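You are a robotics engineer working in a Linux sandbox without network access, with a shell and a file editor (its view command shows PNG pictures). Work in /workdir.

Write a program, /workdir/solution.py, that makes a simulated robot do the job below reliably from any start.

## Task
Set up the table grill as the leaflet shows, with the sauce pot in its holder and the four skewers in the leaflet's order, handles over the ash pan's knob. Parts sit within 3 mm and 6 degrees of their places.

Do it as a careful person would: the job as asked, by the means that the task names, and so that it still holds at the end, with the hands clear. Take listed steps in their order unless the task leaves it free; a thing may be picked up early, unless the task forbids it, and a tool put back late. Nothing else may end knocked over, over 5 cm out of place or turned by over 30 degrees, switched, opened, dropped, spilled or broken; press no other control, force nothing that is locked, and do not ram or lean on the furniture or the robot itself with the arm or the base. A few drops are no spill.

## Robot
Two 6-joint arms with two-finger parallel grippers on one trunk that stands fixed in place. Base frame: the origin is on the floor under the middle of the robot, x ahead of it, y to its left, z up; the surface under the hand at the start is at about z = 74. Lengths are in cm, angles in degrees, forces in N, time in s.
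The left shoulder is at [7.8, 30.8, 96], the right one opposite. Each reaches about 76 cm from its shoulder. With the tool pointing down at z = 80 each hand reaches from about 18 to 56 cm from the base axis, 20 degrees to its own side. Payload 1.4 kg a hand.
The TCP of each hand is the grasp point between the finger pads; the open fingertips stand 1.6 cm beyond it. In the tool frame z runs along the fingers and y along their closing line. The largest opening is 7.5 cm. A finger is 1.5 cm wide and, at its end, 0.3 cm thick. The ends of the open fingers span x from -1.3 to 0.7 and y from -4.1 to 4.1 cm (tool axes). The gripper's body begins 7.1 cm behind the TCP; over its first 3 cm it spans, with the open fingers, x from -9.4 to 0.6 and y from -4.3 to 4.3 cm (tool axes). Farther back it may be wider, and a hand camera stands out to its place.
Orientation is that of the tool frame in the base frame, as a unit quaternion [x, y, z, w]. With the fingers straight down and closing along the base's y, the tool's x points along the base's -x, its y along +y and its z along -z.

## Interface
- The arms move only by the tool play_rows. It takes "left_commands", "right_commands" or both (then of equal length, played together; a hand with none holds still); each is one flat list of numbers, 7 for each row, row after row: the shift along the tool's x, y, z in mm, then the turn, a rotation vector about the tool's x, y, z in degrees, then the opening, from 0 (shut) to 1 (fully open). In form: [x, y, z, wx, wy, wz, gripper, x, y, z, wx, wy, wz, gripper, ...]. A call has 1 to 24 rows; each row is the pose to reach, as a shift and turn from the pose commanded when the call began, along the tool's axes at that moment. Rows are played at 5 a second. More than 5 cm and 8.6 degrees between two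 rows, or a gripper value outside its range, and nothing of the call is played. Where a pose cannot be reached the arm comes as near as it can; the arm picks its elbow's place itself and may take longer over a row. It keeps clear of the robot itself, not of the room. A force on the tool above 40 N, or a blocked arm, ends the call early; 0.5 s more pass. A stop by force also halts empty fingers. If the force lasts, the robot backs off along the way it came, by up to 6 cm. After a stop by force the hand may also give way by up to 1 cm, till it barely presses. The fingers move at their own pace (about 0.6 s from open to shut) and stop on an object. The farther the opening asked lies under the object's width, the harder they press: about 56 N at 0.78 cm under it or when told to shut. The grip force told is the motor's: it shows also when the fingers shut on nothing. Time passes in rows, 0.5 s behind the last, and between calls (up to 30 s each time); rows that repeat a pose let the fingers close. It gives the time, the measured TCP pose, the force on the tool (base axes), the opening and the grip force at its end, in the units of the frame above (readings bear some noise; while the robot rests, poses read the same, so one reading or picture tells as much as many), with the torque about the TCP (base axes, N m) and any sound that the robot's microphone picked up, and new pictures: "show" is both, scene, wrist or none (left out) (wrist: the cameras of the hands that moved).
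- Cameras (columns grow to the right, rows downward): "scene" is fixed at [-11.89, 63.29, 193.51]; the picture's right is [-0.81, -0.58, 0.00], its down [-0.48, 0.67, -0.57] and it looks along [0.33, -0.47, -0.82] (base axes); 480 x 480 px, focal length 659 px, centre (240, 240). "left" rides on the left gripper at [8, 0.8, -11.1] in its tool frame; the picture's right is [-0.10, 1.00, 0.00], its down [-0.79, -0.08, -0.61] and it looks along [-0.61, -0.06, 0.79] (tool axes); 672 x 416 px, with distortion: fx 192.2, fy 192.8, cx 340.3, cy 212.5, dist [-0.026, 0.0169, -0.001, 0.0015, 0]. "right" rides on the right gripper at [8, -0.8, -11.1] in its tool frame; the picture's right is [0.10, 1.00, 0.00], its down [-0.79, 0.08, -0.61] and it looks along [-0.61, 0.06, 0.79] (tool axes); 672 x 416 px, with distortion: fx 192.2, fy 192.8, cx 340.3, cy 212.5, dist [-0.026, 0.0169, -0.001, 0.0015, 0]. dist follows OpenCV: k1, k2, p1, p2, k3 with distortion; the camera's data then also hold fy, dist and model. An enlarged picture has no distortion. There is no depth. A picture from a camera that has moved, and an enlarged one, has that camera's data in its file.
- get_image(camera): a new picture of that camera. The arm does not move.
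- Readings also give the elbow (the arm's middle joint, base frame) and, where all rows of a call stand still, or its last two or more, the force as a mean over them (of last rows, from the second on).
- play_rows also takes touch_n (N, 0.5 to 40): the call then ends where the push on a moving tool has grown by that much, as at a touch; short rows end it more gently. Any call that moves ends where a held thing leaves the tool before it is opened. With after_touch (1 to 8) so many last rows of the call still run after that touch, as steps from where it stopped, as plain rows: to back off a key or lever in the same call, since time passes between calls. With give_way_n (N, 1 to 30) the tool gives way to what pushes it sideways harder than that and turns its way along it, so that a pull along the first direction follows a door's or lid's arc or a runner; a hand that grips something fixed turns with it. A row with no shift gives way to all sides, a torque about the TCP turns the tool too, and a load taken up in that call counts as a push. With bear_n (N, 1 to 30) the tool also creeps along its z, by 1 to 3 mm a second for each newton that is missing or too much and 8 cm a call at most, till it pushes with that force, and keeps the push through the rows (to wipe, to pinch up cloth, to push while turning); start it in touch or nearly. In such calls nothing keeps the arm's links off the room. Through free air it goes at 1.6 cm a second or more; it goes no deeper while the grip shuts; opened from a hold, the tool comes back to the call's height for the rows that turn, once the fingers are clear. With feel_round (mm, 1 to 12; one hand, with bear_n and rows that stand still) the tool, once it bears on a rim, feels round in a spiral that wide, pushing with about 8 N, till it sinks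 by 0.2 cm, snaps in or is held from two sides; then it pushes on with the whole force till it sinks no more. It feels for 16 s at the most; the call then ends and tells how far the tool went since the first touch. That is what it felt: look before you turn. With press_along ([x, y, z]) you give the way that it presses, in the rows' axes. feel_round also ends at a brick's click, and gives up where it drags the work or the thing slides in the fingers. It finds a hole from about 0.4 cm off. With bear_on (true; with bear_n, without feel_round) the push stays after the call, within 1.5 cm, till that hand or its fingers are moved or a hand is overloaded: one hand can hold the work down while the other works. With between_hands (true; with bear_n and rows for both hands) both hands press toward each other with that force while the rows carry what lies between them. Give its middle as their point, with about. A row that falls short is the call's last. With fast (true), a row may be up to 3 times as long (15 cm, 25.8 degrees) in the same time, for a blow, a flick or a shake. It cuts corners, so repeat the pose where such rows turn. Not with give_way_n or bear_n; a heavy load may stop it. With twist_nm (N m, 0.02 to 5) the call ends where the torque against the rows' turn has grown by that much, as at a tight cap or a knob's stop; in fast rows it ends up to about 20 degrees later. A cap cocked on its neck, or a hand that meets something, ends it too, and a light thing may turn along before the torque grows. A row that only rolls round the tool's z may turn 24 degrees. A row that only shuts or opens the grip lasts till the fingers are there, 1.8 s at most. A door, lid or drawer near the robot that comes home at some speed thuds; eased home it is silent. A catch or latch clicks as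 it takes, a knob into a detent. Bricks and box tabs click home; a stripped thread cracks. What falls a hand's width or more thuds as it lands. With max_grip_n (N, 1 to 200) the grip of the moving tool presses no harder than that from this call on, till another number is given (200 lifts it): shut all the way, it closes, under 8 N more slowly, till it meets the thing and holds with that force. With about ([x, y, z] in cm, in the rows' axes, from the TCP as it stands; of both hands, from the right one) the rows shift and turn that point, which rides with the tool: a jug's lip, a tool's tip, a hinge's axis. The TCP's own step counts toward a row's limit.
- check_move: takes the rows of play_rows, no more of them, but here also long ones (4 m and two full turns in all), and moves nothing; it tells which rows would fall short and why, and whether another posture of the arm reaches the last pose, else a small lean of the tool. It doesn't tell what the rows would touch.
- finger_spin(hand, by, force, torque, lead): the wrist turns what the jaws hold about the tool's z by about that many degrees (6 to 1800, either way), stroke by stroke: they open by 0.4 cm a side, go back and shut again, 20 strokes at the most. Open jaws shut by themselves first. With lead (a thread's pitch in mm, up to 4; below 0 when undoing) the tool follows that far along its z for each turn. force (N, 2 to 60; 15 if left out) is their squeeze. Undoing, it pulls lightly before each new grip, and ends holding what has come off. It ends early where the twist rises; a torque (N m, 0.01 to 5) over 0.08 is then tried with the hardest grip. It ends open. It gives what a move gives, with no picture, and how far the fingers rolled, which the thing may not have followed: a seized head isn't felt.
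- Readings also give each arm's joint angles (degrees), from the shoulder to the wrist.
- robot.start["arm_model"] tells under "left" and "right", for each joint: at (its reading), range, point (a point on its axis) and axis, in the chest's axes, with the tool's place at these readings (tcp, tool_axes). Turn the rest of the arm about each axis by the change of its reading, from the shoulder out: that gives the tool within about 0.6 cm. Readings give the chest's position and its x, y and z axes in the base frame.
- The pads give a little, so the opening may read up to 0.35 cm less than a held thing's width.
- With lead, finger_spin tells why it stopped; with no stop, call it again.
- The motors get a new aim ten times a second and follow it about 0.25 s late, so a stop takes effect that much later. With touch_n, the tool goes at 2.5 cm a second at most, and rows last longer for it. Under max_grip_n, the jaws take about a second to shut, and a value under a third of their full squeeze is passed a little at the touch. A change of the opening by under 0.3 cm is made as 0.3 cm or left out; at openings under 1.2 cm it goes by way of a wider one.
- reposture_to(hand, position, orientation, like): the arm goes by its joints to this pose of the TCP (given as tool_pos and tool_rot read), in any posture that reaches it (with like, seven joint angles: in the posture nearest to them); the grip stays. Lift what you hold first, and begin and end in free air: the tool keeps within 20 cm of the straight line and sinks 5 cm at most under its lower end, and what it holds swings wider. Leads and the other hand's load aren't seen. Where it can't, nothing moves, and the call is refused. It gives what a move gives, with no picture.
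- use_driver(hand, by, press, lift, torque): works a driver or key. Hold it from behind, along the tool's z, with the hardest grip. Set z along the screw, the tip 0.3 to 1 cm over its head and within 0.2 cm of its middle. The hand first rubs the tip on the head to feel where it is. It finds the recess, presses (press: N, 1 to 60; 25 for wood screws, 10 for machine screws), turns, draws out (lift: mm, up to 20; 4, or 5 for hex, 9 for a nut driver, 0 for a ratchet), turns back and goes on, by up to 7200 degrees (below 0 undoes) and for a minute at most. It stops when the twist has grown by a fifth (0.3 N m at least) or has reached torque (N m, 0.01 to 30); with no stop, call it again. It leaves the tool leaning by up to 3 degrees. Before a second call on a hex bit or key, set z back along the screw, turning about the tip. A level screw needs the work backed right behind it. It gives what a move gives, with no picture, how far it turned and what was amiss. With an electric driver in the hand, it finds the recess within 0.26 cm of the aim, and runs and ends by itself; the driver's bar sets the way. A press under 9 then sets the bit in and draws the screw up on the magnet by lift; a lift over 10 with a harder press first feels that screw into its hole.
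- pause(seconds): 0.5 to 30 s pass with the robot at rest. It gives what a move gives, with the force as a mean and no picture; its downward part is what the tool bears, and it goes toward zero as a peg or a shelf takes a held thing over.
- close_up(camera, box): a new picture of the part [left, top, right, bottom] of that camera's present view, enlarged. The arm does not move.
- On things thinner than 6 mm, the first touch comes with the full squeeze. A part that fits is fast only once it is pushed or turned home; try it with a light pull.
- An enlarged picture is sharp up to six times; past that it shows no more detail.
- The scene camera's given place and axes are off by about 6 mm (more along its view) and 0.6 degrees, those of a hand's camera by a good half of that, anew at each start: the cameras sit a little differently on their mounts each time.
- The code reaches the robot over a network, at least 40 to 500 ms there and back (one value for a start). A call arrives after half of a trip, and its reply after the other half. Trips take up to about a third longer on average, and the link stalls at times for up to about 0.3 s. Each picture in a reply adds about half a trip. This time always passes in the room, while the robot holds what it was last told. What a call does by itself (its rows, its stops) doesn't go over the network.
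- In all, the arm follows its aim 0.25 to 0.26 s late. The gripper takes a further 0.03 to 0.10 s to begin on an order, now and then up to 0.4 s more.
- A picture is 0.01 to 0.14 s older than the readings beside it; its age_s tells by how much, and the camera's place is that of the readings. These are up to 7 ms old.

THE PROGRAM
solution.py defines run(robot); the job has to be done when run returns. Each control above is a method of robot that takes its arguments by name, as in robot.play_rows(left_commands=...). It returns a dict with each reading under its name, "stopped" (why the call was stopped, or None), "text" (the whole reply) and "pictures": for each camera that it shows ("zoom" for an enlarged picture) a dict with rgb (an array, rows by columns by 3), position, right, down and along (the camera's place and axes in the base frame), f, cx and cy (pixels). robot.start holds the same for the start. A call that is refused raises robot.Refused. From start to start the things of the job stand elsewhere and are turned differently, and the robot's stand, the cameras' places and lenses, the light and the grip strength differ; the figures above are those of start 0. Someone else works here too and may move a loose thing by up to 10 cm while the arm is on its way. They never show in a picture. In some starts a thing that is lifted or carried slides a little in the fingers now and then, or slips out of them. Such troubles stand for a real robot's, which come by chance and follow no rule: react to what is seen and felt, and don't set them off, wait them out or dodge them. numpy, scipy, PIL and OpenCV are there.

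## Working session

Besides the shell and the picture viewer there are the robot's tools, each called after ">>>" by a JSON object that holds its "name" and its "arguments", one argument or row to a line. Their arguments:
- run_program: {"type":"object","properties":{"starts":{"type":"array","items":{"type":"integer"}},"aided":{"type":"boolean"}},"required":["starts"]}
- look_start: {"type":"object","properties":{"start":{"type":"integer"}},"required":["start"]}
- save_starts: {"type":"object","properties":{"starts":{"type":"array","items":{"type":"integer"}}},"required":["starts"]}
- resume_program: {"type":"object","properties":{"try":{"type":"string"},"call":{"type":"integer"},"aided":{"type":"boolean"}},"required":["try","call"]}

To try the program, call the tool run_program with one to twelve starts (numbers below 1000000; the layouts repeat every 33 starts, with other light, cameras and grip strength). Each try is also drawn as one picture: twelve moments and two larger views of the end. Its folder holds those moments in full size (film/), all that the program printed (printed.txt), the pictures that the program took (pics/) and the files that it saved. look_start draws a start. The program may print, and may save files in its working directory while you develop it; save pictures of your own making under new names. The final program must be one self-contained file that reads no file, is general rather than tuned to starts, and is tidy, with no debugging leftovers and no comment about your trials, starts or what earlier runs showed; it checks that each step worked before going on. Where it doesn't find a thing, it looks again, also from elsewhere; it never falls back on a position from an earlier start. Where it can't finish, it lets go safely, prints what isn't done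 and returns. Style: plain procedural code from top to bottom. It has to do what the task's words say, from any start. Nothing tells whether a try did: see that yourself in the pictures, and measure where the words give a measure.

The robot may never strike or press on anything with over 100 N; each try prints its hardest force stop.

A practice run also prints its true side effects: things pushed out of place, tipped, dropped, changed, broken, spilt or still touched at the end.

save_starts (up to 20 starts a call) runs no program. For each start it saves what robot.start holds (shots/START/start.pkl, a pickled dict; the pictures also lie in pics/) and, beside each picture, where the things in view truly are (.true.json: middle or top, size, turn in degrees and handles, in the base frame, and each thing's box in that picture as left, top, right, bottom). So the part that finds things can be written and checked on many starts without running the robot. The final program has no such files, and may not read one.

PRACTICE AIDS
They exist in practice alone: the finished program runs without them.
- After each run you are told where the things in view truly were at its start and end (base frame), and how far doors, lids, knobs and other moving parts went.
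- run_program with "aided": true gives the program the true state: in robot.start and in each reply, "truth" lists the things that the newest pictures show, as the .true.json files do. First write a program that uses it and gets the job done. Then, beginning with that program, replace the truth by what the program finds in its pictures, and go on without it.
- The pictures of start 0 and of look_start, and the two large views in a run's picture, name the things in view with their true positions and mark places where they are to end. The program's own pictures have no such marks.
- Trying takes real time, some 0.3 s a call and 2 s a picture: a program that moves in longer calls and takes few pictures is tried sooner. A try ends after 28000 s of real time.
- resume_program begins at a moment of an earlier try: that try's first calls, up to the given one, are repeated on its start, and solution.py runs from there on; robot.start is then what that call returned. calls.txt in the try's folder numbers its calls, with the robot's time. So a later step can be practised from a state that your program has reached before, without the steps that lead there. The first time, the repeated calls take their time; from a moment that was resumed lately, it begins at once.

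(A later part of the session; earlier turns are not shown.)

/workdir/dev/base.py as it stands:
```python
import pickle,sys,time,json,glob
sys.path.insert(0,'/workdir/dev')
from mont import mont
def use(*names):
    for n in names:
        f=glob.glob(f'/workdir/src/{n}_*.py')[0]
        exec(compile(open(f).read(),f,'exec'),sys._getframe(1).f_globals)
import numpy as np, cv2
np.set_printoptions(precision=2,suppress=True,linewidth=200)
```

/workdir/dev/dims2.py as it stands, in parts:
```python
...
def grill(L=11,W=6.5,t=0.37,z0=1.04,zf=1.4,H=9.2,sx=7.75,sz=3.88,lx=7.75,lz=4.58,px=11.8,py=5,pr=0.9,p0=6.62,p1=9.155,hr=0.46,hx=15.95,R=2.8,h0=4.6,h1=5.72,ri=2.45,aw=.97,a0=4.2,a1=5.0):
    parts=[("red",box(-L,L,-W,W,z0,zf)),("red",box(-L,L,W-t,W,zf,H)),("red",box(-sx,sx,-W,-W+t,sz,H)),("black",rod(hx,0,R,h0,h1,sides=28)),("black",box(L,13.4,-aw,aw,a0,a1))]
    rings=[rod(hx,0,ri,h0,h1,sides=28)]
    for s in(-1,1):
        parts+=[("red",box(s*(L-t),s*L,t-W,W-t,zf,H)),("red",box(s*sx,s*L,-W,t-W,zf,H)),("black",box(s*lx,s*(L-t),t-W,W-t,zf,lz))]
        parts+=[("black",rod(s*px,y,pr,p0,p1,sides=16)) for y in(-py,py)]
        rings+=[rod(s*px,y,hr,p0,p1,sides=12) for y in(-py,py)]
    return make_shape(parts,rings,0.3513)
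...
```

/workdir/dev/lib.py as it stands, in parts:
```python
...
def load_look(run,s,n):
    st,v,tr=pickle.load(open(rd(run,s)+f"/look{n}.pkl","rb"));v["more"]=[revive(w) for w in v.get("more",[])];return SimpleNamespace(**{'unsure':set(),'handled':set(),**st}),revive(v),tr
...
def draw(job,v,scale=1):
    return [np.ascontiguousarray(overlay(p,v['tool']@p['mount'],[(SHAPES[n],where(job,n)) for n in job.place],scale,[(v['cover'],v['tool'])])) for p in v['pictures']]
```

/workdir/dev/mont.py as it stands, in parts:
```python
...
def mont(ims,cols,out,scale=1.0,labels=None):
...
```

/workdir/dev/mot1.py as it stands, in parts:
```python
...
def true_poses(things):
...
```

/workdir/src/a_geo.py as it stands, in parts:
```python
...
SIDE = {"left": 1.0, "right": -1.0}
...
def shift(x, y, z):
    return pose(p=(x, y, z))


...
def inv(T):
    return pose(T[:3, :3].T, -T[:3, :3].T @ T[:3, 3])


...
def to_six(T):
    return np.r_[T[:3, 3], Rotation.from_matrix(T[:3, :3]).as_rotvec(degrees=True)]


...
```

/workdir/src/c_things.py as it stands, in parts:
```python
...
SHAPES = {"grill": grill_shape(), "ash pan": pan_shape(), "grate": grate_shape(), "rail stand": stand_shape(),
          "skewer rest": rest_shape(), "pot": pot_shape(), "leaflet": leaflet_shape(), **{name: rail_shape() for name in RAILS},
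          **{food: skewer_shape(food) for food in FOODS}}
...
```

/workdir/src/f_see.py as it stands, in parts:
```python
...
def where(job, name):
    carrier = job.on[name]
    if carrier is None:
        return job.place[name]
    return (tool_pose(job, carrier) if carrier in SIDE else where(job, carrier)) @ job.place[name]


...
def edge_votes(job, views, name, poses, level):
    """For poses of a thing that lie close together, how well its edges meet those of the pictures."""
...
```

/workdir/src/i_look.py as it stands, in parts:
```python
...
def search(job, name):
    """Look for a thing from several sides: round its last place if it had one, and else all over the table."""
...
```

```bash
cd /workdir && F() { sed -E 's/ (sausa|maize|peppe|chees|skewe|leafl) [0-9.]+\/[0-9]+//g' | cut -c1-190; }; echo == 241; grep -v "  register\|  ease" runs/037_start241/trace.txt | sed -n '/bring second rail/,$p' | F | head -70
```

```text
== 241
[446 1010 1387] bring second rail 2.67 left 5 True
[451 1022 1398] look 73 l corr 0.53 1.2 *secon 0.77/1417 
[452 1027 1402]   reach [0.06 0.01] [ 0.05  0.01 -0.  ]
[454 1027 1405] look 74 l corr 0.05 0.2 *secon 0.59/2213 
[454 1027 1405] home second rail None 3.60 [0.1  0.02]
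[455 1032 1408]   reach [0.36 0.25] [ 0.32 -0.09  0.23]
[456 1036 1410]   reach [0.1  0.05] [-0.08  0.05 -0.05]
[458 1036 1413] look 75 l corr 0.14 0.1 *secon 0.58/1906 
[458 1036 1413] home second rail None 0 [0.13 0.07]
[459 1037 1415] closed second rail 0.27 [-0.05 -0.13 -0.04  0.06  0.02 -0.03]
[462 1044 1427] TEXT ['stopped in row 5 (left hand): the held thing left the tool; the commanded pose is now the measured one']
[462 1046 1427] TROUBLE the second rail has slipped out of the fingers 
[464 1053 1431] STATE second rail
[470 1064 1443]   locate second rail share 0.45 colour 0.50 length 1391 [55.63 23.03 74.36] 0
[470 1064 1443]   locate second rail share 0.48 colour 0.50 length 1534 [55.52 29.83 74.43] 1
[470 1064 1443]   locate second rail share 0.41 colour 0.50 length 876 [ 52.71 -13.8   80.76] -63
[475 1072 1451]   locate second rail share 0.56 colour 0.50 length 1279 [55.79 23.01 74.39] 1
[475 1072 1451]   locate second rail share 0.50 colour 0.50 length 1610 [55.87 29.68 74.53] 1
[475 1072 1451]   locate second rail share 0.00 colour 0.50 length 0 [ 52.27 -14.19  80.91] -63
[475 1072 1451] STATE second rail
[475 1072 1451] bring second rail 6.67 left 5 True
[480 1086 1463] look 76 l corr 0.47 1.1 *secon 0.24/1657 
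[480 1086 1463]   locate second rail share 0.22 colour 0.50 length 2224 [54.78 23.69 74.38] -3
[480 1086 1463]   locate second rail share 0.24 colour 0.50 length 2290 [55.48 29.16 74.63] 4
[480 1086 1463]   locate second rail share 0.00 colour 0.50 length 0 [ 52.27 -14.19  80.91] -63
[480 1086 1463] TROUBLE the second rail is not seen where it was 
[482 1093 1469] STATE second rail
[488 1104 1480]   locate second rail share 0.58 colour 0.50 length 1848 [55.66 22.96 74.34] 1
[488 1104 1480]   locate second rail share 0.47 colour 0.50 length 1409 [55.12 29.74 74.48] 1
[488 1104 1480]   locate second rail share 0.50 colour 0.50 length 655 [ 53.01 -13.81  80.83] -64
[488 1104 1480] STATE second rail
[488 1104 1480] bring second rail 10.67 left 5 True
[493 1117 1490] look 77 l corr 0.48 1.1 *secon 0.09/2232 
[493 1117 1490]   locate second rail share 0.27 colour 0.50 length 2217 [54.7  23.82 74.4 ] -3
[493 1117 1490]   locate second rail share 0.34 colour 0.50 length 2253 [55.39 29.54 74.6 ] 2
[493 1117 1491]   locate second rail share 0.00 colour 0.50 length 0 [ 52.55 -14.17  80.9 ] -63
[493 1117 1491] TROUBLE the second rail is not seen where it was 
[495 1124 1495] STATE second rail
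[501 1135 1506]   locate second rail share 0.58 colour 0.50 length 1934 [55.17 22.85 74.44] 1
[501 1135 1506]   locate second rail share 0.49 colour 0.50 length 1542 [54.55 29.6  74.42] 1
[501 1135 1506]   locate second rail share 0.51 colour 0.50 length 688 [ 53.23 -13.85  80.81] -64
[501 1135 1506] STATE second rail
[501 1135 1506] bring second rail 14.67 left 5 True
[506 1149 1518] look 78 l corr 0.18 0.6 *secon 0.14/2298 
[506 1149 1518]   locate second rail share 0.25 colour 0.50 length 2258 [54.64 23.5  74.38] -2
[506 1149 1518]   locate second rail share 0.25 colour 0.50 length 2322 [54.95 29.13 74.52] 4
[506 1149 1518]   locate second rail share 0.00 colour 0.50 length 0 [ 52.73 -14.27  80.88] -63
[506 1149 1518] TROUBLE the second rail is not seen where it was 
[508 1156 1523] STATE second rail
[514 1167 1533]   locate second rail share 0.58 colour 0.50 length 1866 [55.19 22.75 74.44] 1
[514 1167 1533]   locate second rail share 0.47 colour 0.50 length 1328 [54.48 29.48 74.42] 1
[514 1167 1533]   locate second rail share 0.46 colour 0.50 length 559 [ 53.38 -13.94  80.77] -64
[514 1167 1533] STATE second rail
[514 1167 1533] bring second rail 18.67 left 5 True
[519 1180 1544] look 79 l corr 0.32 0.6 *secon 0.29/2210 
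[519 1180 1544]   locate second rail share 0.27 colour 0.50 length 2282 [54.76 23.02 74.4 ] -3
[519 1180 1544]   locate second rail share 0.28 colour 0.50 length 2304 [55.15 28.71 74.55] 3
[519 1180 1544]   locate second rail share 0.00 colour 0.50 length 0 [ 52.86 -14.35  80.86] -63
[519 1180 1544] TROUBLE the second rail is not seen where it was 
[521 1188 1549] STATE second rail
[527 1199 1559]   locate second rail share 0.57 colour 0.50 length 1904 [55.32 22.39 74.47] 1
[527 1199 1559]   locate second rail share 0.47 colour 0.50 length 1404 [54.7  29.12 74.42] 1
[527 1199 1559]   locate second rail share 0.49 colour 0.50 length 614 [ 53.49 -14.36  80.78] -64
[527 1199 1559] STATE second rail
[527 1199 1559] bring second rail 22.67 left 5 True
[532 1212 1569] look 80 l corr 0.14 0.5 *secon 0.12/2287 
[532 1212 1569]   locate second rail share 0.27 colour 0.50 length 2302 [54.99 22.74 74.33] -3
[532 1212 1569]   locate second rail share 0.23 colour 0.50 length 2361 [55.18 28.49 74.52] 4
[532 1212 1569]   locate second rail share 0.00 colour 0.50 length 0 [ 52.91 -14.8   80.85] -63
[532 1212 1569] TROUBLE the second rail is not seen where it was 
```

```bash
cd /workdir && F() { sed -E 's/ (sausa|maize|peppe|chees|skewe|leafl|pot|rail |first|secon) [0-9.]+\/[0-9]+//g; s/ +/ /g; s/\| ash pan true[^|]*//' | cut -c1-170; }; for s in 232 250; do echo == $s; grep -v "  register\|  ease" runs/037_start$s/trace.txt | awk '/closed grate/{n=NR; delete b; k=0} {b[k++]=$0} /TROUBLE the grate does not/{for(i=0;i<k;i++)print b[i]; exit}' | F | head -42; done
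```

```text
== 232
[194 489 679] closed grate 0.78 [ 0.02 0.11 -0.04 0.04 -0.63 -0.06]
[203 509 714] look 32 lr corr 0.83 1.5 *grill 0.53/6145 *grate 0.57/26638 | grate true [ -2.91 -10.45 11.5 ] err [ 0.16 -0.25 0.33] yaw -0.1 tilt 4 est 4.0
[205 523 732] reach [0.61 0.83] [-0.47 0.15 -0.6 ]
[206 527 738] reach [0.27 0.28] [-0.23 -0.06 -0.18]
[207 532 745] reach [0.23 0.41] [-0.17 0.01 -0.28]
[208 536 750] reach [0.11 0.12] [-0.08 -0.07 -0.07]
[211 536 756] SLID grate [0.59 0.59 0.69 0.53] [-0.86 0.02 0.84 -0.1 0.43 -0.15]
[211 536 757] look 33 lr corr 0.08 0.1 *grill 0.64/4150 *grate 0.75/21550 | grate true [-0.28 0.07 11.4 ] err [ 1.46 -0.1 0.23] yaw -0.0 tilt 0 est 0.7
[211 536 757] home grill grate 5.60 [1.19 0.26]
[212 543 764] reach [0.19 0.17] [-0.15 -0.05 -0.13]
[213 547 769] reach [0.1 0.29] [-0.03 0.06 -0.23]
[216 547 775] RIVAL grate [0.74 0.75 0.76 0.69] [-1.81 -0.03 0.05 0.05 -0.27 -0.1 ]
[216 547 776] look 34 lr corr 0.07 0.2 *grill 0.61/4355 *grate 0.79/22625 | grate true [-1.5 0.05 11.4 ] err [-0.36 -0.14 0.2 ] yaw -0.0 tilt 0 est 0.2
[216 547 776] home grill grate 5.60 [1.85 0.19]
[217 554 783] reach [0.06 0.24] [ 0.02 -0.06 -0.22]
[220 554 790] look 35 lr corr 0.15 0.1 *grill 0.69/3680 *grate 0.76/22562 | grate true [ 0.42 0.21 11.3 ] err [-0.42 -0.04 0.17] yaw -0.8 tilt 0 est 0.2
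[220 554 790] home grill grate 5.60 [0.19 0.33]
[221 562 798] reach [0.69 1.07] [ 0.54 -0.27 0.91]
[224 562 804] look 36 lr corr 0.06 0.3 *grill 0.78/6051 *grate 0.75/22227 | grate true [ 1.05 0.26 10.5 ] err [-0.48 -0.09 0.1 ] yaw -0.3 tilt 2 est 1.8
[224 562 804] home grill grate 3.60 [0.65 1.11]
[225 570 813] reach [0.31 0.22] [ 0.27 -0.07 0.17]
[226 574 818] reach [0.2 0.19] [-0.18 0.03 -0.16]
[227 577 822] reach [0.12 0.11] [-0.1 0.05 -0.09]
[230 577 827] look 37 lr corr 0.07 0.2 *grill 0.68/3908 *grate 0.78/22703 | grate true [ 0.22 0.1 11.6 ] err [-0.33 -0.12 0.12] yaw -0.8 tilt 0 est 0.2
[230 577 827] home grill grate 5.60 [0.14 0.09]
[231 585 836] reach [0.58 1. ] [ 0.4 -0.34 0.85]
[234 585 841] look 38 lr corr 0.09 0.3 *grill 0.77/6049 *grate 0.75/22386 | grate true [ 1.05 0.26 10.5 ] err [-0.42 -0.05 0.1 ] yaw -0.1 tilt 2 est 1.7
[234 585 841] home grill grate 3.60 [0.69 1.1 ]
[235 592 848] reach [0.06 0.05] [-0.02 0.05 -0.04]
[238 592 853] look 39 lr corr 0.10 0.3 *grill 0.69/3919 *grate 0.77/22605 | grate true [ 0.3 0.04 11.5 ] err [-0.43 -0.06 0.15] yaw -0.8 tilt 0 est 0.2
[238 592 853] home grill grate 5.60 [0.14 0.15]
[239 600 862] reach [0.7 1.02] [ 0.45 -0.46 0.85]
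[242 600 867] look 40 lr corr 0.10 0.2 *grill 0.78/5948 *grate 0.75/22298 | grate true [ 1.05 0.26 10.5 ] err [-0.37 -0.04 0.12] yaw -0.0 tilt 2 est 1.6
[242 600 867] home grill grate 3.60 [0.73 1.12]
[243 608 875] reach [0.3 0.12] [-0.23 0.17 -0.11]
[244 613 881] reach [0.2 0.07] [-0.08 0.18 0.05]
[245 617 885] reach [0.04 0.07] [ 0. -0.03 -0.06]
[248 617 890] look 41 lr corr 0.08 0.3 *grill 0.69/3806 *grate 0.73/22673 | grate true [ 0.39 -0.01 11.5 ] err [-0.3 -0.07 0.15] yaw 0.1 tilt 0 est 0.3
[248 617 890] home grill grate 5.60 [0.14 0.17]
[249 624 898] reach [0.69 0.99] [ 0.43 -0.43 0.84]
[252 624 904] look 42 lr corr 0.22 0.3 *grill 0.81/6083 *grate 0.81/22198 | grate true [ 1. 0.18 10.5 ] err [-0.02 0.05 0.05] yaw -0.2 tilt 2 est 1.9
[252 624 904] home grill grate 3.60 [1.05 1.07]
== 250
[201 480 699] closed grate 0.79 [ 0.23 0.05 0.07 0.08 0.38 -0.04]
[209 499 734] SLID grate [0.56 0.45 0.62 0.36] [-0.32 0.1 0.12 -0.12 0.08 -0.63]
[209 499 734] look 33 lr corr 0.48 0.7 *grill 0.65/4789 *grate 0.78/22683 | grate true [ -1.47 -11.4 12.6 ] err [-0.47 -0.2 0.24] yaw -0.6 tilt 3 est 3.4
[211 510 749] reach [0.5 0.4] [-0.42 -0.12 -0.24]
[212 514 753] reach [0.15 0.18] [-0.04 -0.13 0.12]
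[213 519 759] reach [0.13 0.14] [-0.04 -0.1 -0.07]
[216 519 764] look 34 lr corr 0.12 0.6 *grill 0.68/4093 *grate 0.77/22246 | grate true [ 0.49 0.02 11.6 ] err [-0.61 0.04 0.04] yaw -0.2 tilt 1 est 1.0
[216 519 764] home grill grate 5.60 [0.25 0.21]
[217 524 769] reach [0.25 0.22] [ 0.08 -0.22 0.18]
[218 528 773] reach [0.09 0.02] [0.06 0.01 0.02]
[221 528 778] look 35 lr corr 0.07 0.1 *grill 0.67/4342 *grate 0.78/22381 | grate true [ 0.58 -0.03 11.7 ] err [-0.58 -0.03 0.08] yaw -0.3 tilt 0 est 0.1
[221 528 778] home grill grate 5.60 [0.11 0.03]
[222 535 786] reach [0.76 1.06] [ 0.52 -0.46 0.79]
[225 535 793] look 36 lr corr 0.06 0.1 *grill 0.76/6590 *grate 0.76/22064 | grate true [ 1.37 0.31 10.5 ] err [-0.56 -0.04 0.06] yaw -0.1 tilt 2 est 2.1
[225 535 793] home grill grate 3.60 [0.87 1.1 ]
[226 543 801] reach [0.05 0.05] [-0.05 0. -0.02]
[227 548 807] reach [0.07 0.1 ] [-0.05 -0.04 -0.08]
[230 548 812] look 37 lr corr 0.16 0.2 *grill 0.70/3959 *grate 0.78/22249 | grate true [ 0.36 -0.02 11.5 ] err [-0.54 0.02 0.12] yaw 0.2 tilt 0 est 0.2
[230 548 812] home grill grate 5.60 [0.19 0.18]
[231 554 820] reach [0.75 1.01] [ 0.49 -0.45 0.78]
[234 554 825] look 38 lr corr 0.11 0.1 *grill 0.77/6213 *grate 0.76/22033 | grate true [ 1.32 0.22 10.5 ] err [-0.57 0.02 0.09] yaw -0.3 tilt 2 est 1.8
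[234 554 825] home grill grate 3.60 [0.84 1.11]
[235 562 833] reach [0.11 0.1 ] [-0.08 0.06 -0.09]
[236 566 839] reach [0.16 0.2 ] [-0.14 0.04 -0.13]
[239 566 844] look 39 lr corr 0.10 0.1 *grill 0.72/4491 *grate 0.76/22267 | grate true [ 0.48 -0.2 11.5 ] err [-0.54 -0.09 0.17] yaw -0.2 tilt 0 est 0.4
[239 566 844] home grill grate 5.60 [0.32 0.17]
[240 572 850] reach [0.09 0.04] [ 0.06 -0.06 0.04]
[243 572 854] look 40 lr corr 0.07 0.1 *grill 0.67/4389 *grate 0.80/22187 | grate true [ 0.63 0.05 11.7 ] err [-0.62 0.04 0.05] yaw -0.1 tilt 0 est 0.2
[243 572 854] home grill grate 5.60 [0.11 0.03]
[244 579 862] reach [0.7 0.92] [ 0.48 -0.41 0.69]
[247 579 868] look 41 lr corr 0.05 0.2 *grill 0.78/6558 *grate 0.78/21763 | grate true [ 1.23 0.28 10.4 ] err [-0.57 -0.05 0.05] yaw -0.2 tilt 3 est 2.5
[247 579 868] home grill grate 3.60 [0.74 1.07]
[248 586 876] reach [0.03 0.07] [-0.03 -0. -0.05]
[249 592 881] reach [0.08 0.03] [ 0.07 -0.04 0.02]
[252 592 886] look 42 lr corr 0.01 0.1 *grill 0.68/4164 *grate 0.80/22124 | grate true [ 0.72 0. 11.7 ] err [-0.68 0.04 0.08] yaw 0.1 tilt 0 est 0.4
[252 592 886] home grill grate 5.60 [0.08 0.06]
[253 598 893] reach [0.82 1.1 ] [ 0.57 -0.48 0.83]
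[256 598 898] look 43 lr corr 0.06 0.2 *grill 0.77/6429 *grate 0.78/21734 | grate true [ 1.37 0.31 10.5 ] err [-0.67 -0.02 0.06] yaw 0.0 tilt 2 est 1.9
[256 598 898] home grill grate 3.60 [0.77 1.07]
[256 598 898] TROUBLE the grate does not go into its place 
```

```bash
cd /workdir && F() { sed -E 's/ (sausa|maize|peppe|chees|skewe|leafl|pot|rail |first|secon) [0-9.]+\/[0-9]+//g; s/ +/ /g; s/\| ash pan true[^|]*//' | cut -c1-170; }; for s in 231 241; do echo == $s; grep -v "  register\|  ease" runs/037_start$s/trace.txt | awk '/closed grate/{n=NR; delete b; k=0} {b[k++]=$0} /TROUBLE the grate does not/{for(i=0;i<k;i++)print b[i]; exit}' | F | head -36; done; sed -n '/^def grill_shape/,/^def pot_shape/p' src/c_things.py | head -70
```

```text
== 231
[233 604 844] closed grate 0.77 [0.13 0. 0.09 0.04 0.18 0.1 ]
[242 623 875] look 40 lr corr 0.72 1.4 *grill 0.63/6268 *grate 0.49/26034 | grate true [ -1.46 -10.91 11.7 ] err [ 1.38 0.29 -0.54] yaw 1.3 tilt 4 est 5.0
[244 636 887] reach [0.25 0.11] [-0.21 0.01 -0.03]
[245 641 893] reach [0.33 0.51] [-0.27 0.01 -0.36]
[246 645 898] reach [0.25 0.39] [-0.18 0.11 -0.27]
[247 648 902] reach [0.33 0.45] [-0.28 0.06 -0.32]
[250 648 906] look 41 lr corr 0.27 0.7 *grill 0.68/4269 *grate 0.48/22833 | grate true [-1.4 -0.43 12. ] err [ 1.39 0.39 -0.3 ] yaw 0.3 tilt 1 est 0.7
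[250 648 906] home grill grate 5.60 [0.17 0.16]
[251 656 914] reach [0.42 1.18] [ 0.34 -0.2 0.95]
[254 656 919] RIVAL grate [0.47 0.48 0.48 0.44] [-1.85 -0.1 -0.07 -0.39 0.18 0.14]
[254 656 920] look 42 lr corr 0.16 0.6 *grill 0.48/6768 *grate 0.50/22209 | grate true [-1.11 -0.23 11. ] err [-0.38 0.39 -0.31] yaw 0.0 tilt 1 est 0.8
[254 656 920] home grill grate 3.60 [1.5 1.06]
[255 664 928] reach [0.21 0.18] [-0.08 0.17 -0.09]
[256 669 934] reach [0.27 0.13] [-0.06 0.23 -0.04]
[257 673 939] reach [0.22 0.19] [ 0.03 -0.2 0.14]
[258 677 944] reach [0.27 0.47] [ 0.17 -0.2 0.39]
[261 677 949] SLID grate [0.49 0.58 0.6 0.45] [ 0.57 -0.05 -0.92 0.59 1.1 -0.1 ]
[261 677 950] look 43 lr corr 0.12 0.3 *grill 0.73/5290 *grate 0.70/23004 | grate true [ 0.75 -0.4 12.4 ] err [-1.3 0.2 0.19] yaw -0.6 tilt 1 est 0.5
[261 677 950] home grill grate 5.60 [0.67 0.87]
[262 684 956] reach [0.21 0.39] [ 0.15 -0.11 0.32]
[263 687 960] reach [0.06 0.25] [-0.04 0.04 -0.21]
[266 687 966] look 44 lr corr 0.11 0.4 *grill 0.72/4073 *grate 0.76/22304 | grate true [ 1.18 -0.14 11.4 ] err [-1.23 0.08 0.02] yaw 0.4 tilt 1 est 0.6
[266 687 966] home grill grate 5.60 [0.14 0.45]
[267 695 974] reach [0.72 1.02] [ 0.42 -0.55 0.75]
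[270 695 980] look 45 lr corr 0.14 0.0 *grill 0.75/6577 *grate 0.76/22062 | grate true [ 1.97 -0.02 10.5 ] err [-1.28 0.06 0.01] yaw 0.2 tilt 2 est 1.8
[270 695 980] home grill grate 3.60 [0.72 1.04]
[271 703 988] reach [0.16 0.41] [-0.13 -0.01 -0.35]
[272 708 994] reach [0.14 0.09] [-0.12 -0.05 -0.06]
[275 708 1001] look 46 lr corr 0.11 0.1 *grill 0.65/4018 *grate 0.72/22318 | grate true [ 1.31 -0.08 11.7 ] err [-1.31 0.17 -0.05] yaw 0.0 tilt 0 est 0.3
[275 708 1001] home grill grate 5.60 [0.09 0.17]
[276 716 1009] reach [0.8 0.96] [ 0.44 -0.61 0.7 ]
[279 716 1016] look 47 lr corr 0.06 0.2 *grill 0.77/6904 *grate 0.76/21840 | grate true [ 2.01 0.08 10.5 ] err [-1.29 0.04 -0.02] yaw 0.1 tilt 2 est 2.2
[279 716 1016] home grill grate 3.60 [0.74 1.07]
[280 724 1025] reach [0.33 0.62] [-0.24 0.21 -0.51]
[281 728 1029] reach [0.05 0.33] [ 0.04 -0.02 0.3 ]
[282 733 1035] reach [0.18 0.25] [-0.16 0.07 -0.19]
== 241
[239 541 742] closed grate 0.78 [ 0.13 0.02 0.04 0.11 -0.19 0.07]
[248 560 778] look 38 lr corr 0.41 1.1 *grill 0.58/5474 *grate 0.80/26585 | grate true [ -1.51 -10.49 11.3 ] err [0.16 0. 0.2 ] yaw -0.0 tilt 3 est 3.5
[250 570 791] reach [0.71 1.1 ] [-0.45 0.42 -0.75]
[251 574 795] reach [0.4 0.86] [-0.23 0.23 -0.65]
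[252 578 801] reach [0.16 0.5 ] [-0.14 -0.05 -0.35]
[253 582 805] reach [0.18 0.38] [-0.15 0.06 -0.31]
[254 585 810] reach [0.25 0.92] [ 0.14 -0.17 0.75]
[257 585 815] look 39 lr corr 0.06 0.1 *grill 0.74/4698 *grate 0.84/23224 | grate true [ 0.23 0.03 12.4 ] err [0. 0. 0.08] yaw 0.8 tilt 2 est 1.8
[257 585 815] home grill grate 5.60 [0.27 1. ]
[258 591 821] reach [0.29 0.91] [-0.17 0.19 -0.77]
[259 594 826] reach [0.05 0.11] [ 0.03 -0.02 0.09]
[262 594 831] look 40 lr corr 0.12 0.1 *grill 0.77/7302 *grate 0.83/22211 | grate true [-0.08 0.08 9.7 ] err [ 0.08 -0.01 0.08] yaw -0.0 tilt 0 est 0.4
[262 594 831] home grill grate 3.60 [0.08 0.08]
[263 600 837] reach [0.46 0.18] [ 0.4 -0.21 0.14]
[264 604 842] reach [0.43 0.81] [ 0.29 -0.28 0.69]
[265 607 847] reach [0.42 0.72] [ 0.19 -0.34 0.6 ]
[268 607 850] look 41 lr corr 0.09 0.1 *grill 0.67/8850 *grate 0.81/13144 | grate true [0.37 0.07 7.1 ] err [-0.02 -0.01 0.05] yaw 0.0 tilt 1 est 1.0
[268 607 850] home grill grate 0.35 [0.36 0.79]
[269 613 858] reach [0.21 0.26] [-0.17 0.12 -0.26]
[270 616 862] reach [0.58 0.97] [-0.33 0.42 -0.81]
[271 620 866] reach [0.19 0.76] [ 0.11 -0.12 0.63]
[274 620 870] look 42 lr corr 0.10 0.2 *grill 0.77/4409 *grate 0.79/23242 | grate true [ 0.19 -0.06 12.3 ] err [ 0. -0.1 0.06] yaw -0.0 tilt 1 est 0.9
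[274 620 870] home grill grate 5.60 [0.26 0.75]
[275 626 877] reach [0.34 0.59] [ 0.15 -0.28 0.55]
[276 630 881] reach [0.16 0.75] [-0.12 0.02 -0.67]
[277 633 885] reach [0.27 0.51] [-0.2 0.15 -0.46]
[280 633 889] look 43 lr corr 0.10 0.1 *grill 0.66/8934 *grate 0.82/20710 | grate true [-0.26 -0.05 9.2 ] err [-0.01 0.01 0.03] yaw 0.0 tilt 0 est 0.6
[280 633 889] home grill grate 3.60 [0.27 0.63]
[281 639 896] reach [0.65 0.92] [-0.37 0.47 -0.77]
[282 643 900] reach [0.25 0.78] [ 0.19 -0.1 0.66]
[283 647 904] reach [0.34 0.38] [ 0.25 -0.17 0.31]
[286 647 908] look 44 lr corr 0.03 0.1 *grill 0.74/4611 *grate 0.83/23117 | grate true [ 0.28 0.11 12. ] err [0.02 0.02 0.1 ] yaw 0.1 tilt 1 est 0.5
[286 647 908] home grill grate 5.60 [0.35 0.41]
[287 651 913] reach [0.31 0.64] [-0.18 0.21 -0.5 ]
[288 655 917] reach [0.18 0.41] [ 0.02 -0.15 0.32]
[289 658 921] reach [0.06 0.26] [-0.04 0.02 -0.2 ]
def grill_shape():
    """Origin on the table under the box; x toward the pot's holder, the slot for the ash pan on the -y side."""
    parts = [("red", box(-11, 11, -6.5, 6.5, 1.12, 1.4)), ("red", box(-11, 11, 6.13, 6.5, 1.4, 9.2)),
             ("red", box(-7.75, 7.75, -6.5, -6.13, 3.88, 9.2)),
             ("black", rod(16, 0, 2.8, 4.6, 5.72, sides=28)), ("black", box(11, 13.4, -0.97, 0.97, 4.1, 4.8))]
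    rings = [rod(16, 0, 2.52, 4.6, 5.72, sides=28)]
    for s in (-1, 1):
        parts += [("red", box(s * 10.63, s * 11, -6.13, 6.13, 1.4, 9.2)), ("red", box(s * 7.75, s * 11, -6.5, -6.13, 1.4, 9.2)),
                  ("black", box(s * 7.75, s * 10.63, -6.13, 6.13, 1.4, 4.58))]
        parts += [("black", rod(s * 11.8, y, 0.9, 6.66, 9.2, sides=16)) for y in (-5, 5)]
        rings += [rod(s * 11.8, y, 0.63, 6.66, 9.2, sides=12) for y in (-5, 5)]
    return make_shape(parts, rings)


def pan_shape():
    """Origin at the foot of the front plate's back; the tray runs along +y, the knob along -y."""
    rim = [(-7.55, 0), (7.55, 0), (7.55, 11.1), (6.65, 12), (-6.65, 12), (-7.55, 11.1)]
    parts = [("steel", box(-8.4, 8.4, -0.3, 0, 0, 2.8)), ("steel", prism(rim, 0, 0.35)),
             ("brown", box(-1.28, 1.28, -3.28, -0.3, 0.6, 2.4))]
    return make_shape(parts + [("steel", wall(rim[i - 1], rim[i], 0.26, 0.35, 1.78)) for i in range(6)])


def grate_shape():
    parts = [("black", box(-9.65, 9.65, -0.37, 0.37, 0, 0.42)), ("black", box(-1.95, 1.95, -0.35, 0.35, 0.42, 3.18))]
    for s in (-1, 1):
        parts += [("black", box(-10.2, 10.2, s * 5.05, s * 5.8, 0, 0.42)), ("black", box(s * 9.65, s * 10.2, -5.05, 5.05, 0, 0.42))]
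    parts += [("black", box(x - 0.28, x + 0.28, -5.05, 5.05, 0, 0.42)) for x in 1.805 * np.arange(-4.5, 5)]
    return make_shape(parts, step=0.6)


def notched_plate(half, foot, top, y):
    """The solids of an upright plate with four notches for skewers."""
    floor = top - 1.42
    solids = [prism([(-half, foot), (half, foot), (half, floor), (-half, floor)], y - 0.15, y + 0.15, 1)]
    for k in range(5):
        a, b = (k - 2.5) * 4.8, (k - 1.5) * 4.8
        outline = [(a + 0.5, floor), (a + 0.5, top - 0.77), (a + 1.09, top)] if k else [(-half, floor), (-half, top)]
        outline += [(b - 1.09, top), (b - 0.5, top - 0.77), (b - 0.5, floor)] if k < 4 else [(half, top), (half, floor)]
        solids.append(prism(outline, y - 0.15, y + 0.15, 1))
    return [("mirror", solid) for solid in solids]


def rail_shape():
    """Origin midway between the lower ends of its two pins."""
    return make_shape(notched_plate(11.8, 2.82, 5.98, 0) + [("mirror", solid) for x in (-11.8, 11.8) for solid in
                      (rod(x, 0, 0.38, 0.4, 6, sides=12), rod(x, 0, 0.38, 0.4, 0, scale=0.5, sides=12))])


def stand_shape():
    holes = [rod(x, y, 0.52, 0, 2, sides=12) for x in (-11.8, 11.8) for y in (-2.2, 2.2)]
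    return make_shape([("brown", box(-13.5, 13.5, -3.4, 3.4, 0, 2))], holes)


def rest_shape():
    return make_shape([("brown", box(-11.38, 11.38, -6, 6, 0, 1.25))]
                      + notched_plate(11.38, 1.25, 4.57, -5) + notched_plate(11.38, 1.25, 4.57, 5))


def pot_shape():
```

```bash
cd /workdir/dev && cat > /tmp/t.py <<'EOF'
from lib import *
ims=[];lab=[]
for s,n in ((250,33),(250,35),(231,46)):
    job,v,tr=load_look(37,s,n)
    ims.append(draw(job,v)[1][::-1,::-1]);ims.append(draw(job,v['more'][0])[-1][::-1,::-1]);lab+= [f'{s} {n}','other']
    print(s,n,to_six(job.place['grate']@job.grasp[v['hand']]['pose']),job.grasp[v['hand']]['number'])
mont(ims,2,'/workdir/view/a.png',1,lab)
EOF
./py /tmp/t.py
```

```text
250 33 [ 0.24 -0.04  0.07 -0.4  -0.39  0.12] 10
250 35 [ 0.25 -0.03  0.05 -0.28 -0.28  0.12] 10
231 46 [ 1.64  0.09 -0.92  0.08 -0.55 -0.06] 4
```

View /workdir/view/a.png

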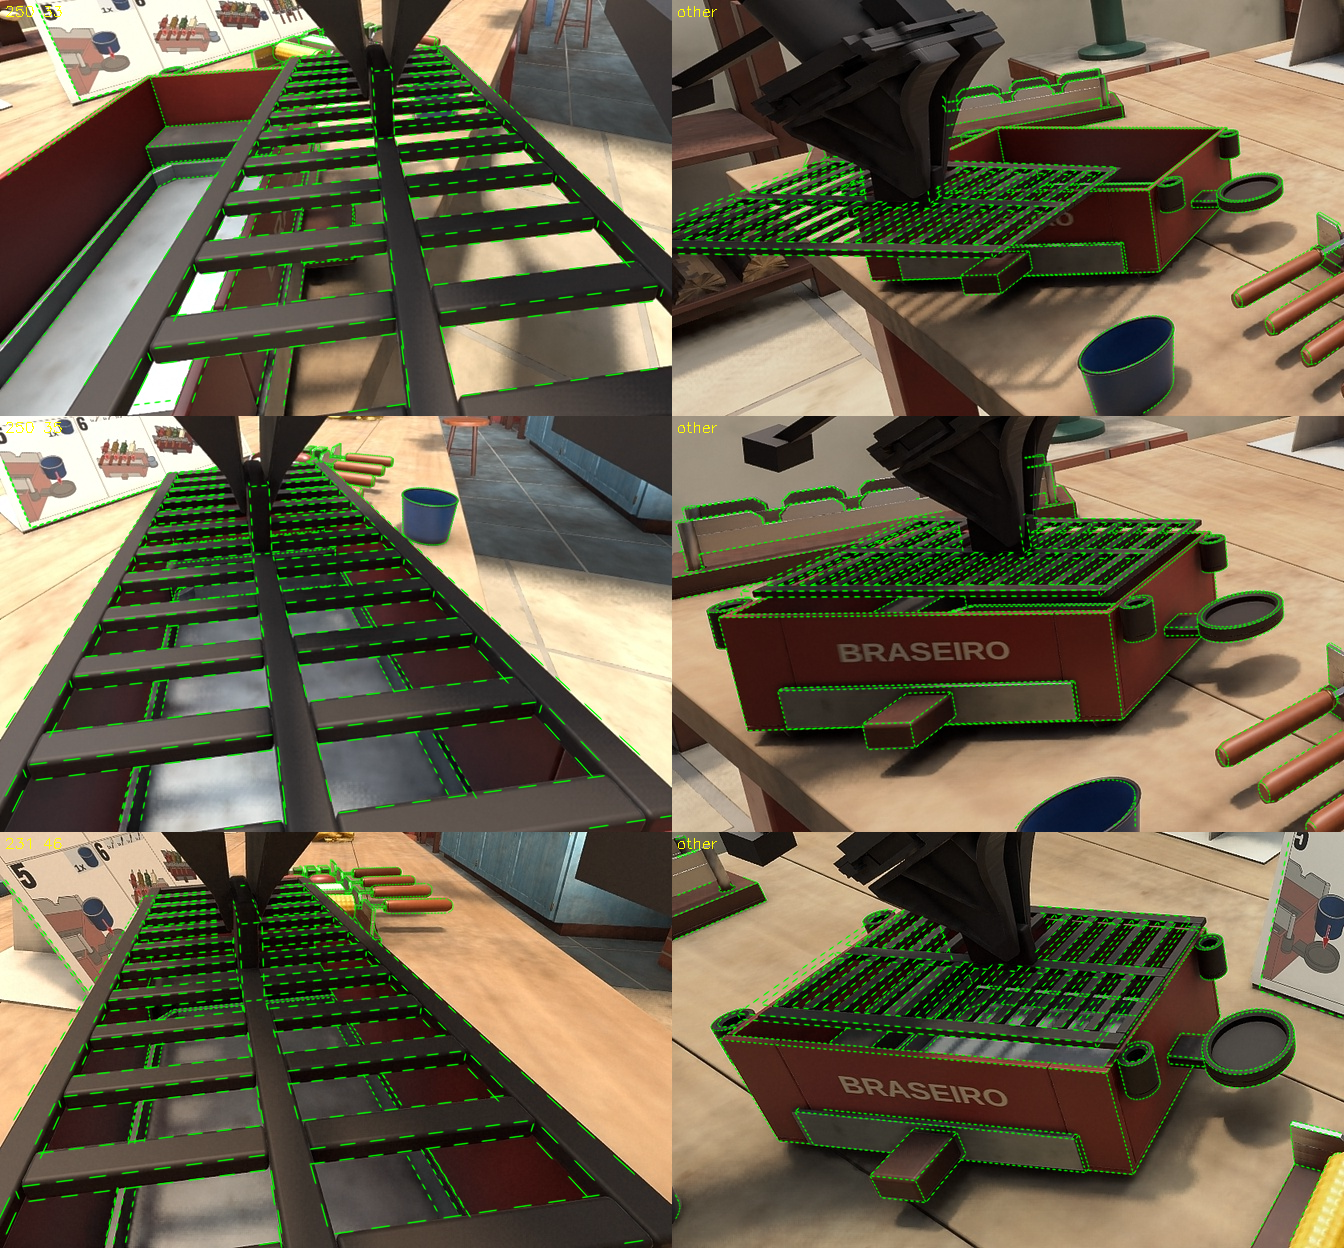

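```bash
cd /workdir/dev && nproc && cat > gtest.py <<'EOF'
from lib import *
import re,multiprocessing as mp,time
def cases():
    out=[]
    for f in sorted(glob.glob('/workdir/runs/03[3-9]_start*/trace.txt')):
        run,s=re.search(r'(\d+)_start(\d+)',f).groups();held=None
        for l in open(f):
            m=re.search(r'\] closed (.*?) [0-9.]+ \[',l)
            if m: held=m.group(1)
            if '] done' in l or 'slipped' in l: held=None
            m=re.search(r'look (\d+) (lr|rl) .*\*grill.*\*grate ([0-9.]+)/(\d+).*grate true \[([^]]*)\] err \[([^]]*)\]',l)
            if held=='grate' and m: out.append((int(run),int(s),int(m.group(1)),float(m.group(3)),np.array(m.group(5).split(),float),np.array(m.group(6).split(),float)))
    return out
def err(job,tr,poses=None):
    W=true_poses(tr);t=[t for t in tr if 'grate' in t['name']][0]
    Y=inv(where(job,'grill'))@where(job,'grate') if poses is None else inv(poses['grill'])@poses['grate']
    return (Y@np.r_[SHAPES['grate']['middle'],1])[:3]-(inv(W['grill'])@np.r_[t['centre'],1])[:3]
def load(c):
    job,v,tr=load_look(*c[:3]);views=[v]+v['more']
    return job,views,tr
EOF
cat > /tmp/t.py <<'EOF'
from gtest import *
C=cases();print(len(C),np.percentile([abs(c[5][0]) for c in C],[50,75,90,95]))
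bad=[c for c in C if abs(c[5][0])>0.3]
import collections;print(collections.Counter((c[0],c[1]) for c in bad))
job,views,tr=load(C[0]);print(tr[0])
def one(c):
    job,views,tr=load(c)
    if job.on['grate'] not in SIDE: return ''
    T=where(job,'grate');xs=np.arange(-2.1,2.11,0.07);poses=np.array([T@shift(x,0,0) for x in xs])
    v=edge_votes(job,views[1:],'grate',poses,0);pk=[k for k in range(1,len(xs)-1) if v[k]>=max(v[k-1],v[k+1])];pk.sort(key=lambda k:-v[k])
    return f'{c[:4]} y {c[4][1]:.0f} z {c[4][2]:.1f} want {-c[5][0]:.2f} peaks '+' '.join(f'{xs[k]:.2f}:{v[k]:.3f}' for k in pk[:4])
sel=bad[::4]+[c for c in C if abs(c[5][0])<0.15][::25]
with mp.Pool(4) as p:
    for l in p.map(one,sel): print(l)
EOF
time ./py /tmp/t.py
```

```text
2
609 [0.06 0.21 0.64 1.31]
Counter({(37, 231): 35, (33, 130): 26, (37, 250): 16, (34, 122): 12, (35, 132): 9, (37, 232): 8, (36, 218): 7, (34, 117): 3, (33, 152): 2, (35, 122): 2, (36, 220): 2, (33, 121): 1, (33, 126): 1, (34, 125): 1, (35, 136): 1, (36, 219): 1, (37, 239): 1, (37, 248): 1})
{'name': 'table grill', 'centre': [44.6, -3.0, 78.6], 'size': [31.5, 13.0, 9.2], 'yaw': -50.0, 'tilt': 0, 'foot_top_z': [74.0, 83.2]}
(33, 121, 34, 0.75) y 11 z 12.7 want 0.49 peaks -0.42:0.511 -1.12:0.509 -0.07:0.501 0.07:0.498
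(33, 130, 63, 0.72) y 0 z 11.5 want -0.52 peaks -0.77:0.499 0.91:0.470 1.05:0.466 -0.07:0.436
(33, 130, 67, 0.72) y 0 z 11.6 want -0.92 peaks -1.05:0.462 -0.91:0.455 0.84:0.452 -0.77:0.405
(33, 130, 72, 0.73) y 0 z 11.5 want -0.43 peaks -0.91:0.597 0.84:0.525 -1.82:0.505 -0.00:0.501
(33, 130, 76, 0.73) y 0 z 11.8 want -0.64 peaks -0.98:0.462 0.91:0.440 -0.07:0.422 -0.70:0.397
(33, 130, 80, 0.71) y 0 z 11.7 want -0.80 peaks 0.56:0.463 -0.28:0.434 -1.40:0.434 -1.26:0.432
(33, 130, 88, 0.8) y -0 z 6.8 want -0.45 peaks -0.14:0.286 1.82:0.259 0.14:0.256 0.84:0.243
(33, 152, 38, 0.76) y 0 z 6.5 want -1.93 peaks -0.00:0.157 -1.82:0.154 0.91:0.140 -0.91:0.139
(34, 117, 45, 0.69) y 0 z 6.5 want -0.34 peaks 0.91:0.221 1.75:0.218 -0.07:0.209 -0.98:0.201
(34, 122, 43, 0.79) y -0 z 12.0 want 1.79 peaks -1.82:0.570 -0.00:0.536 1.82:0.442 -1.19:0.235
(34, 122, 47, 0.8) y -0 z 11.2 want 1.83 peaks -1.82:0.606 -0.00:0.560 1.82:0.431 -1.12:0.232
(34, 122, 51, 0.79) y 0 z 10.6 want 1.80 peaks -1.82:0.593 -0.00:0.491 1.82:0.397 1.19:0.217
(35, 132, 33, 0.67) y -12 z 11.7 want -0.37 peaks -0.42:0.938 1.40:0.763 -0.63:0.589 -0.84:0.430
(35, 132, 38, 0.7) y 0 z 6.6 want -0.53 peaks -0.56:0.297 1.26:0.238 -0.00:0.123 0.35:0.096

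(36, 218, 37, 0.53) y -11 z 14.0 want -1.06 peaks 0.84:0.261 -0.56:0.259 -0.42:0.258 0.56:0.258

(37, 231, 40, 0.49) y -11 z 11.7 want -1.38 peaks -1.82:0.965 -0.00:0.836 1.82:0.792 0.91:0.522
(37, 231, 44, 0.76) y -0 z 11.4 want 1.23 peaks 1.19:0.577 -0.63:0.483 1.82:0.363 -0.00:0.331
(37, 231, 48, 0.75) y -0 z 11.6 want 1.29 peaks 1.19:0.557 -0.56:0.475 -0.00:0.352 1.82:0.320
(37, 231, 52, 0.76) y -0 z 12.0 want 1.35 peaks 1.26:0.561 -0.56:0.499 1.82:0.324 0.07:0.316
(37, 231, 59, 0.26) y 4 z 12.3 want 1.62 peaks -2.03:0.000 -1.96:0.000 -1.89:0.000 -1.82:0.000
(37, 231, 64, 0.71) y -1 z 10.8 want -0.39 peaks -0.56:0.600 1.26:0.479 0.07:0.314 -0.07:0.310
(37, 231, 68, 0.72) y -1 z 10.8 want -0.40 peaks -0.56:0.575 1.26:0.508 -0.00:0.329 -1.82:0.326
(37, 231, 86, 0.6) y -11 z 14.4 want -1.72 peaks -1.82:0.587 -0.00:0.535 1.82:0.445 -0.56:0.248
(37, 231, 102, 0.63) y -0 z 11.8 want -1.72 peaks -1.82:0.468 -0.00:0.430 1.75:0.396 -0.63:0.252
(37, 232, 34, 0.79) y 0 z 11.4 want 0.36 peaks 0.49:0.478 -1.26:0.405 1.19:0.368 -0.63:0.324
(37, 232, 38, 0.75) y 0 z 10.5 want 0.42 peaks 0.49:0.524 -1.26:0.416 1.19:0.342 -0.63:0.338
(37, 248, 36, 0.81) y -11 z 11.9 want -1.84 peaks 1.82:0.543 -0.00:0.466 1.19:0.414 -1.75:0.373
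(37, 250, 36, 0.76) y 0 z 10.5 want 0.56 peaks -0.56:0.526 1.26:0.402 -0.00:0.388 -1.12:0.358
(37, 250, 40, 0.8) y 0 z 11.7 want 0.62 peaks -0.56:0.525 1.26:0.421 -0.00:0.405 -1.82:0.379
(37, 250, 44, 0.75) y -11 z 13.7 want 0.43 peaks -0.56:0.490 1.26:0.424 -1.26:0.380 -1.12:0.377
(37, 250, 48, 0.49) y -0 z 11.6 want 2.38 peaks 0.56:0.183 -0.35:0.160 -1.26:0.153 -0.56:0.152
(33, 111, 47, 0.81) y -11 z 11.5 want 0.04 peaks -0.00:0.975 -1.82:0.782 1.89:0.777 0.84:0.505
(33, 121, 42, 0.83) y 0 z 6.6 want 0.11 peaks -0.00:0.182 -1.82:0.155 1.82:0.141 -0.84:0.125
(33, 128, 64, 0.78) y -0 z 6.2 want -0.00 peaks -0.00:0.233 0.84:0.219 1.82:0.215 -0.91:0.203
(33, 160, 36, 0.77) y -9 z 11.6 want -0.10 peaks -0.00:0.836 1.82:0.745 -1.82:0.610 -0.56:0.459
(34, 112, 38, 0.78) y 10 z 12.0 want 0.13 peaks -0.00:0.826 1.89:0.684 -0.42:0.540 0.70:0.523
(34, 118, 39, 0.84) y -0 z 9.6 want 0.05 peaks -0.00:0.445 -1.82:0.404 1.75:0.388 -0.63:0.340
(34, 129, 31, 0.83) y 11 z 11.6 want 0.01 peaks -0.00:1.016 1.82:0.815 -1.82:0.806 0.70:0.549
(35, 131, 51, 0.79) y 0 z 6.4 want 0.03 peaks -0.07:0.217 1.75:0.188 -1.89:0.176 -0.84:0.163
(35, 136, 48, 0.67) y -11 z 13.4 want -0.02 peaks -0.14:0.538 0.63:0.494 0.07:0.489 -0.91:0.485
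(35, 138, 40, 0.65) y -0 z 11.8 want 0.03 peaks -0.00:0.610 1.82:0.523 -1.82:0.470 -0.49:0.247
(35, 143, 56, 0.79) y -0 z 10.2 want 0.05 peaks -0.00:0.525 1.82:0.463 -1.82:0.444 -0.56:0.250
(36, 214, 30, 0.84) y -0 z 10.7 want -0.09 peaks -0.00:0.657 1.82:0.616 -1.82:0.609 0.91:0.506
(36, 222, 31, 0.86) y -11 z 11.9 want -0.04 peaks -0.00:0.553 -1.82:0.402 1.82:0.398 0.56:0.314
(36, 227, 36, 0.43) y -0 z 11.1 want 0.12 peaks -0.00:0.483 -1.75:0.418 1.82:0.400 0.63:0.256
(37, 231, 69, 0.62) y -1 z 10.9 want 0.13 peaks -0.00:0.558 1.82:0.521 -1.82:0.496 -1.12:0.303
(37, 236, 37, 0.77) y -0 z 11.6 want -0.11 peaks -0.00:0.541 1.82:0.436 -1.82:0.428 -0.63:0.243
(37, 241, 47, 0.83) y -0 z 11.9 want 0.01 peaks -0.00:0.575 -1.82:0.480 1.82:0.422 -0.56:0.269
(37, 250, 64, 0.81) y -11 z 13.1 want 0.03 peaks -0.00:0.534 0.56:0.432 -0.56:0.413 1.75:0.411
real	0m5.977s
user	0m9.288s
sys	0m1.132s
```

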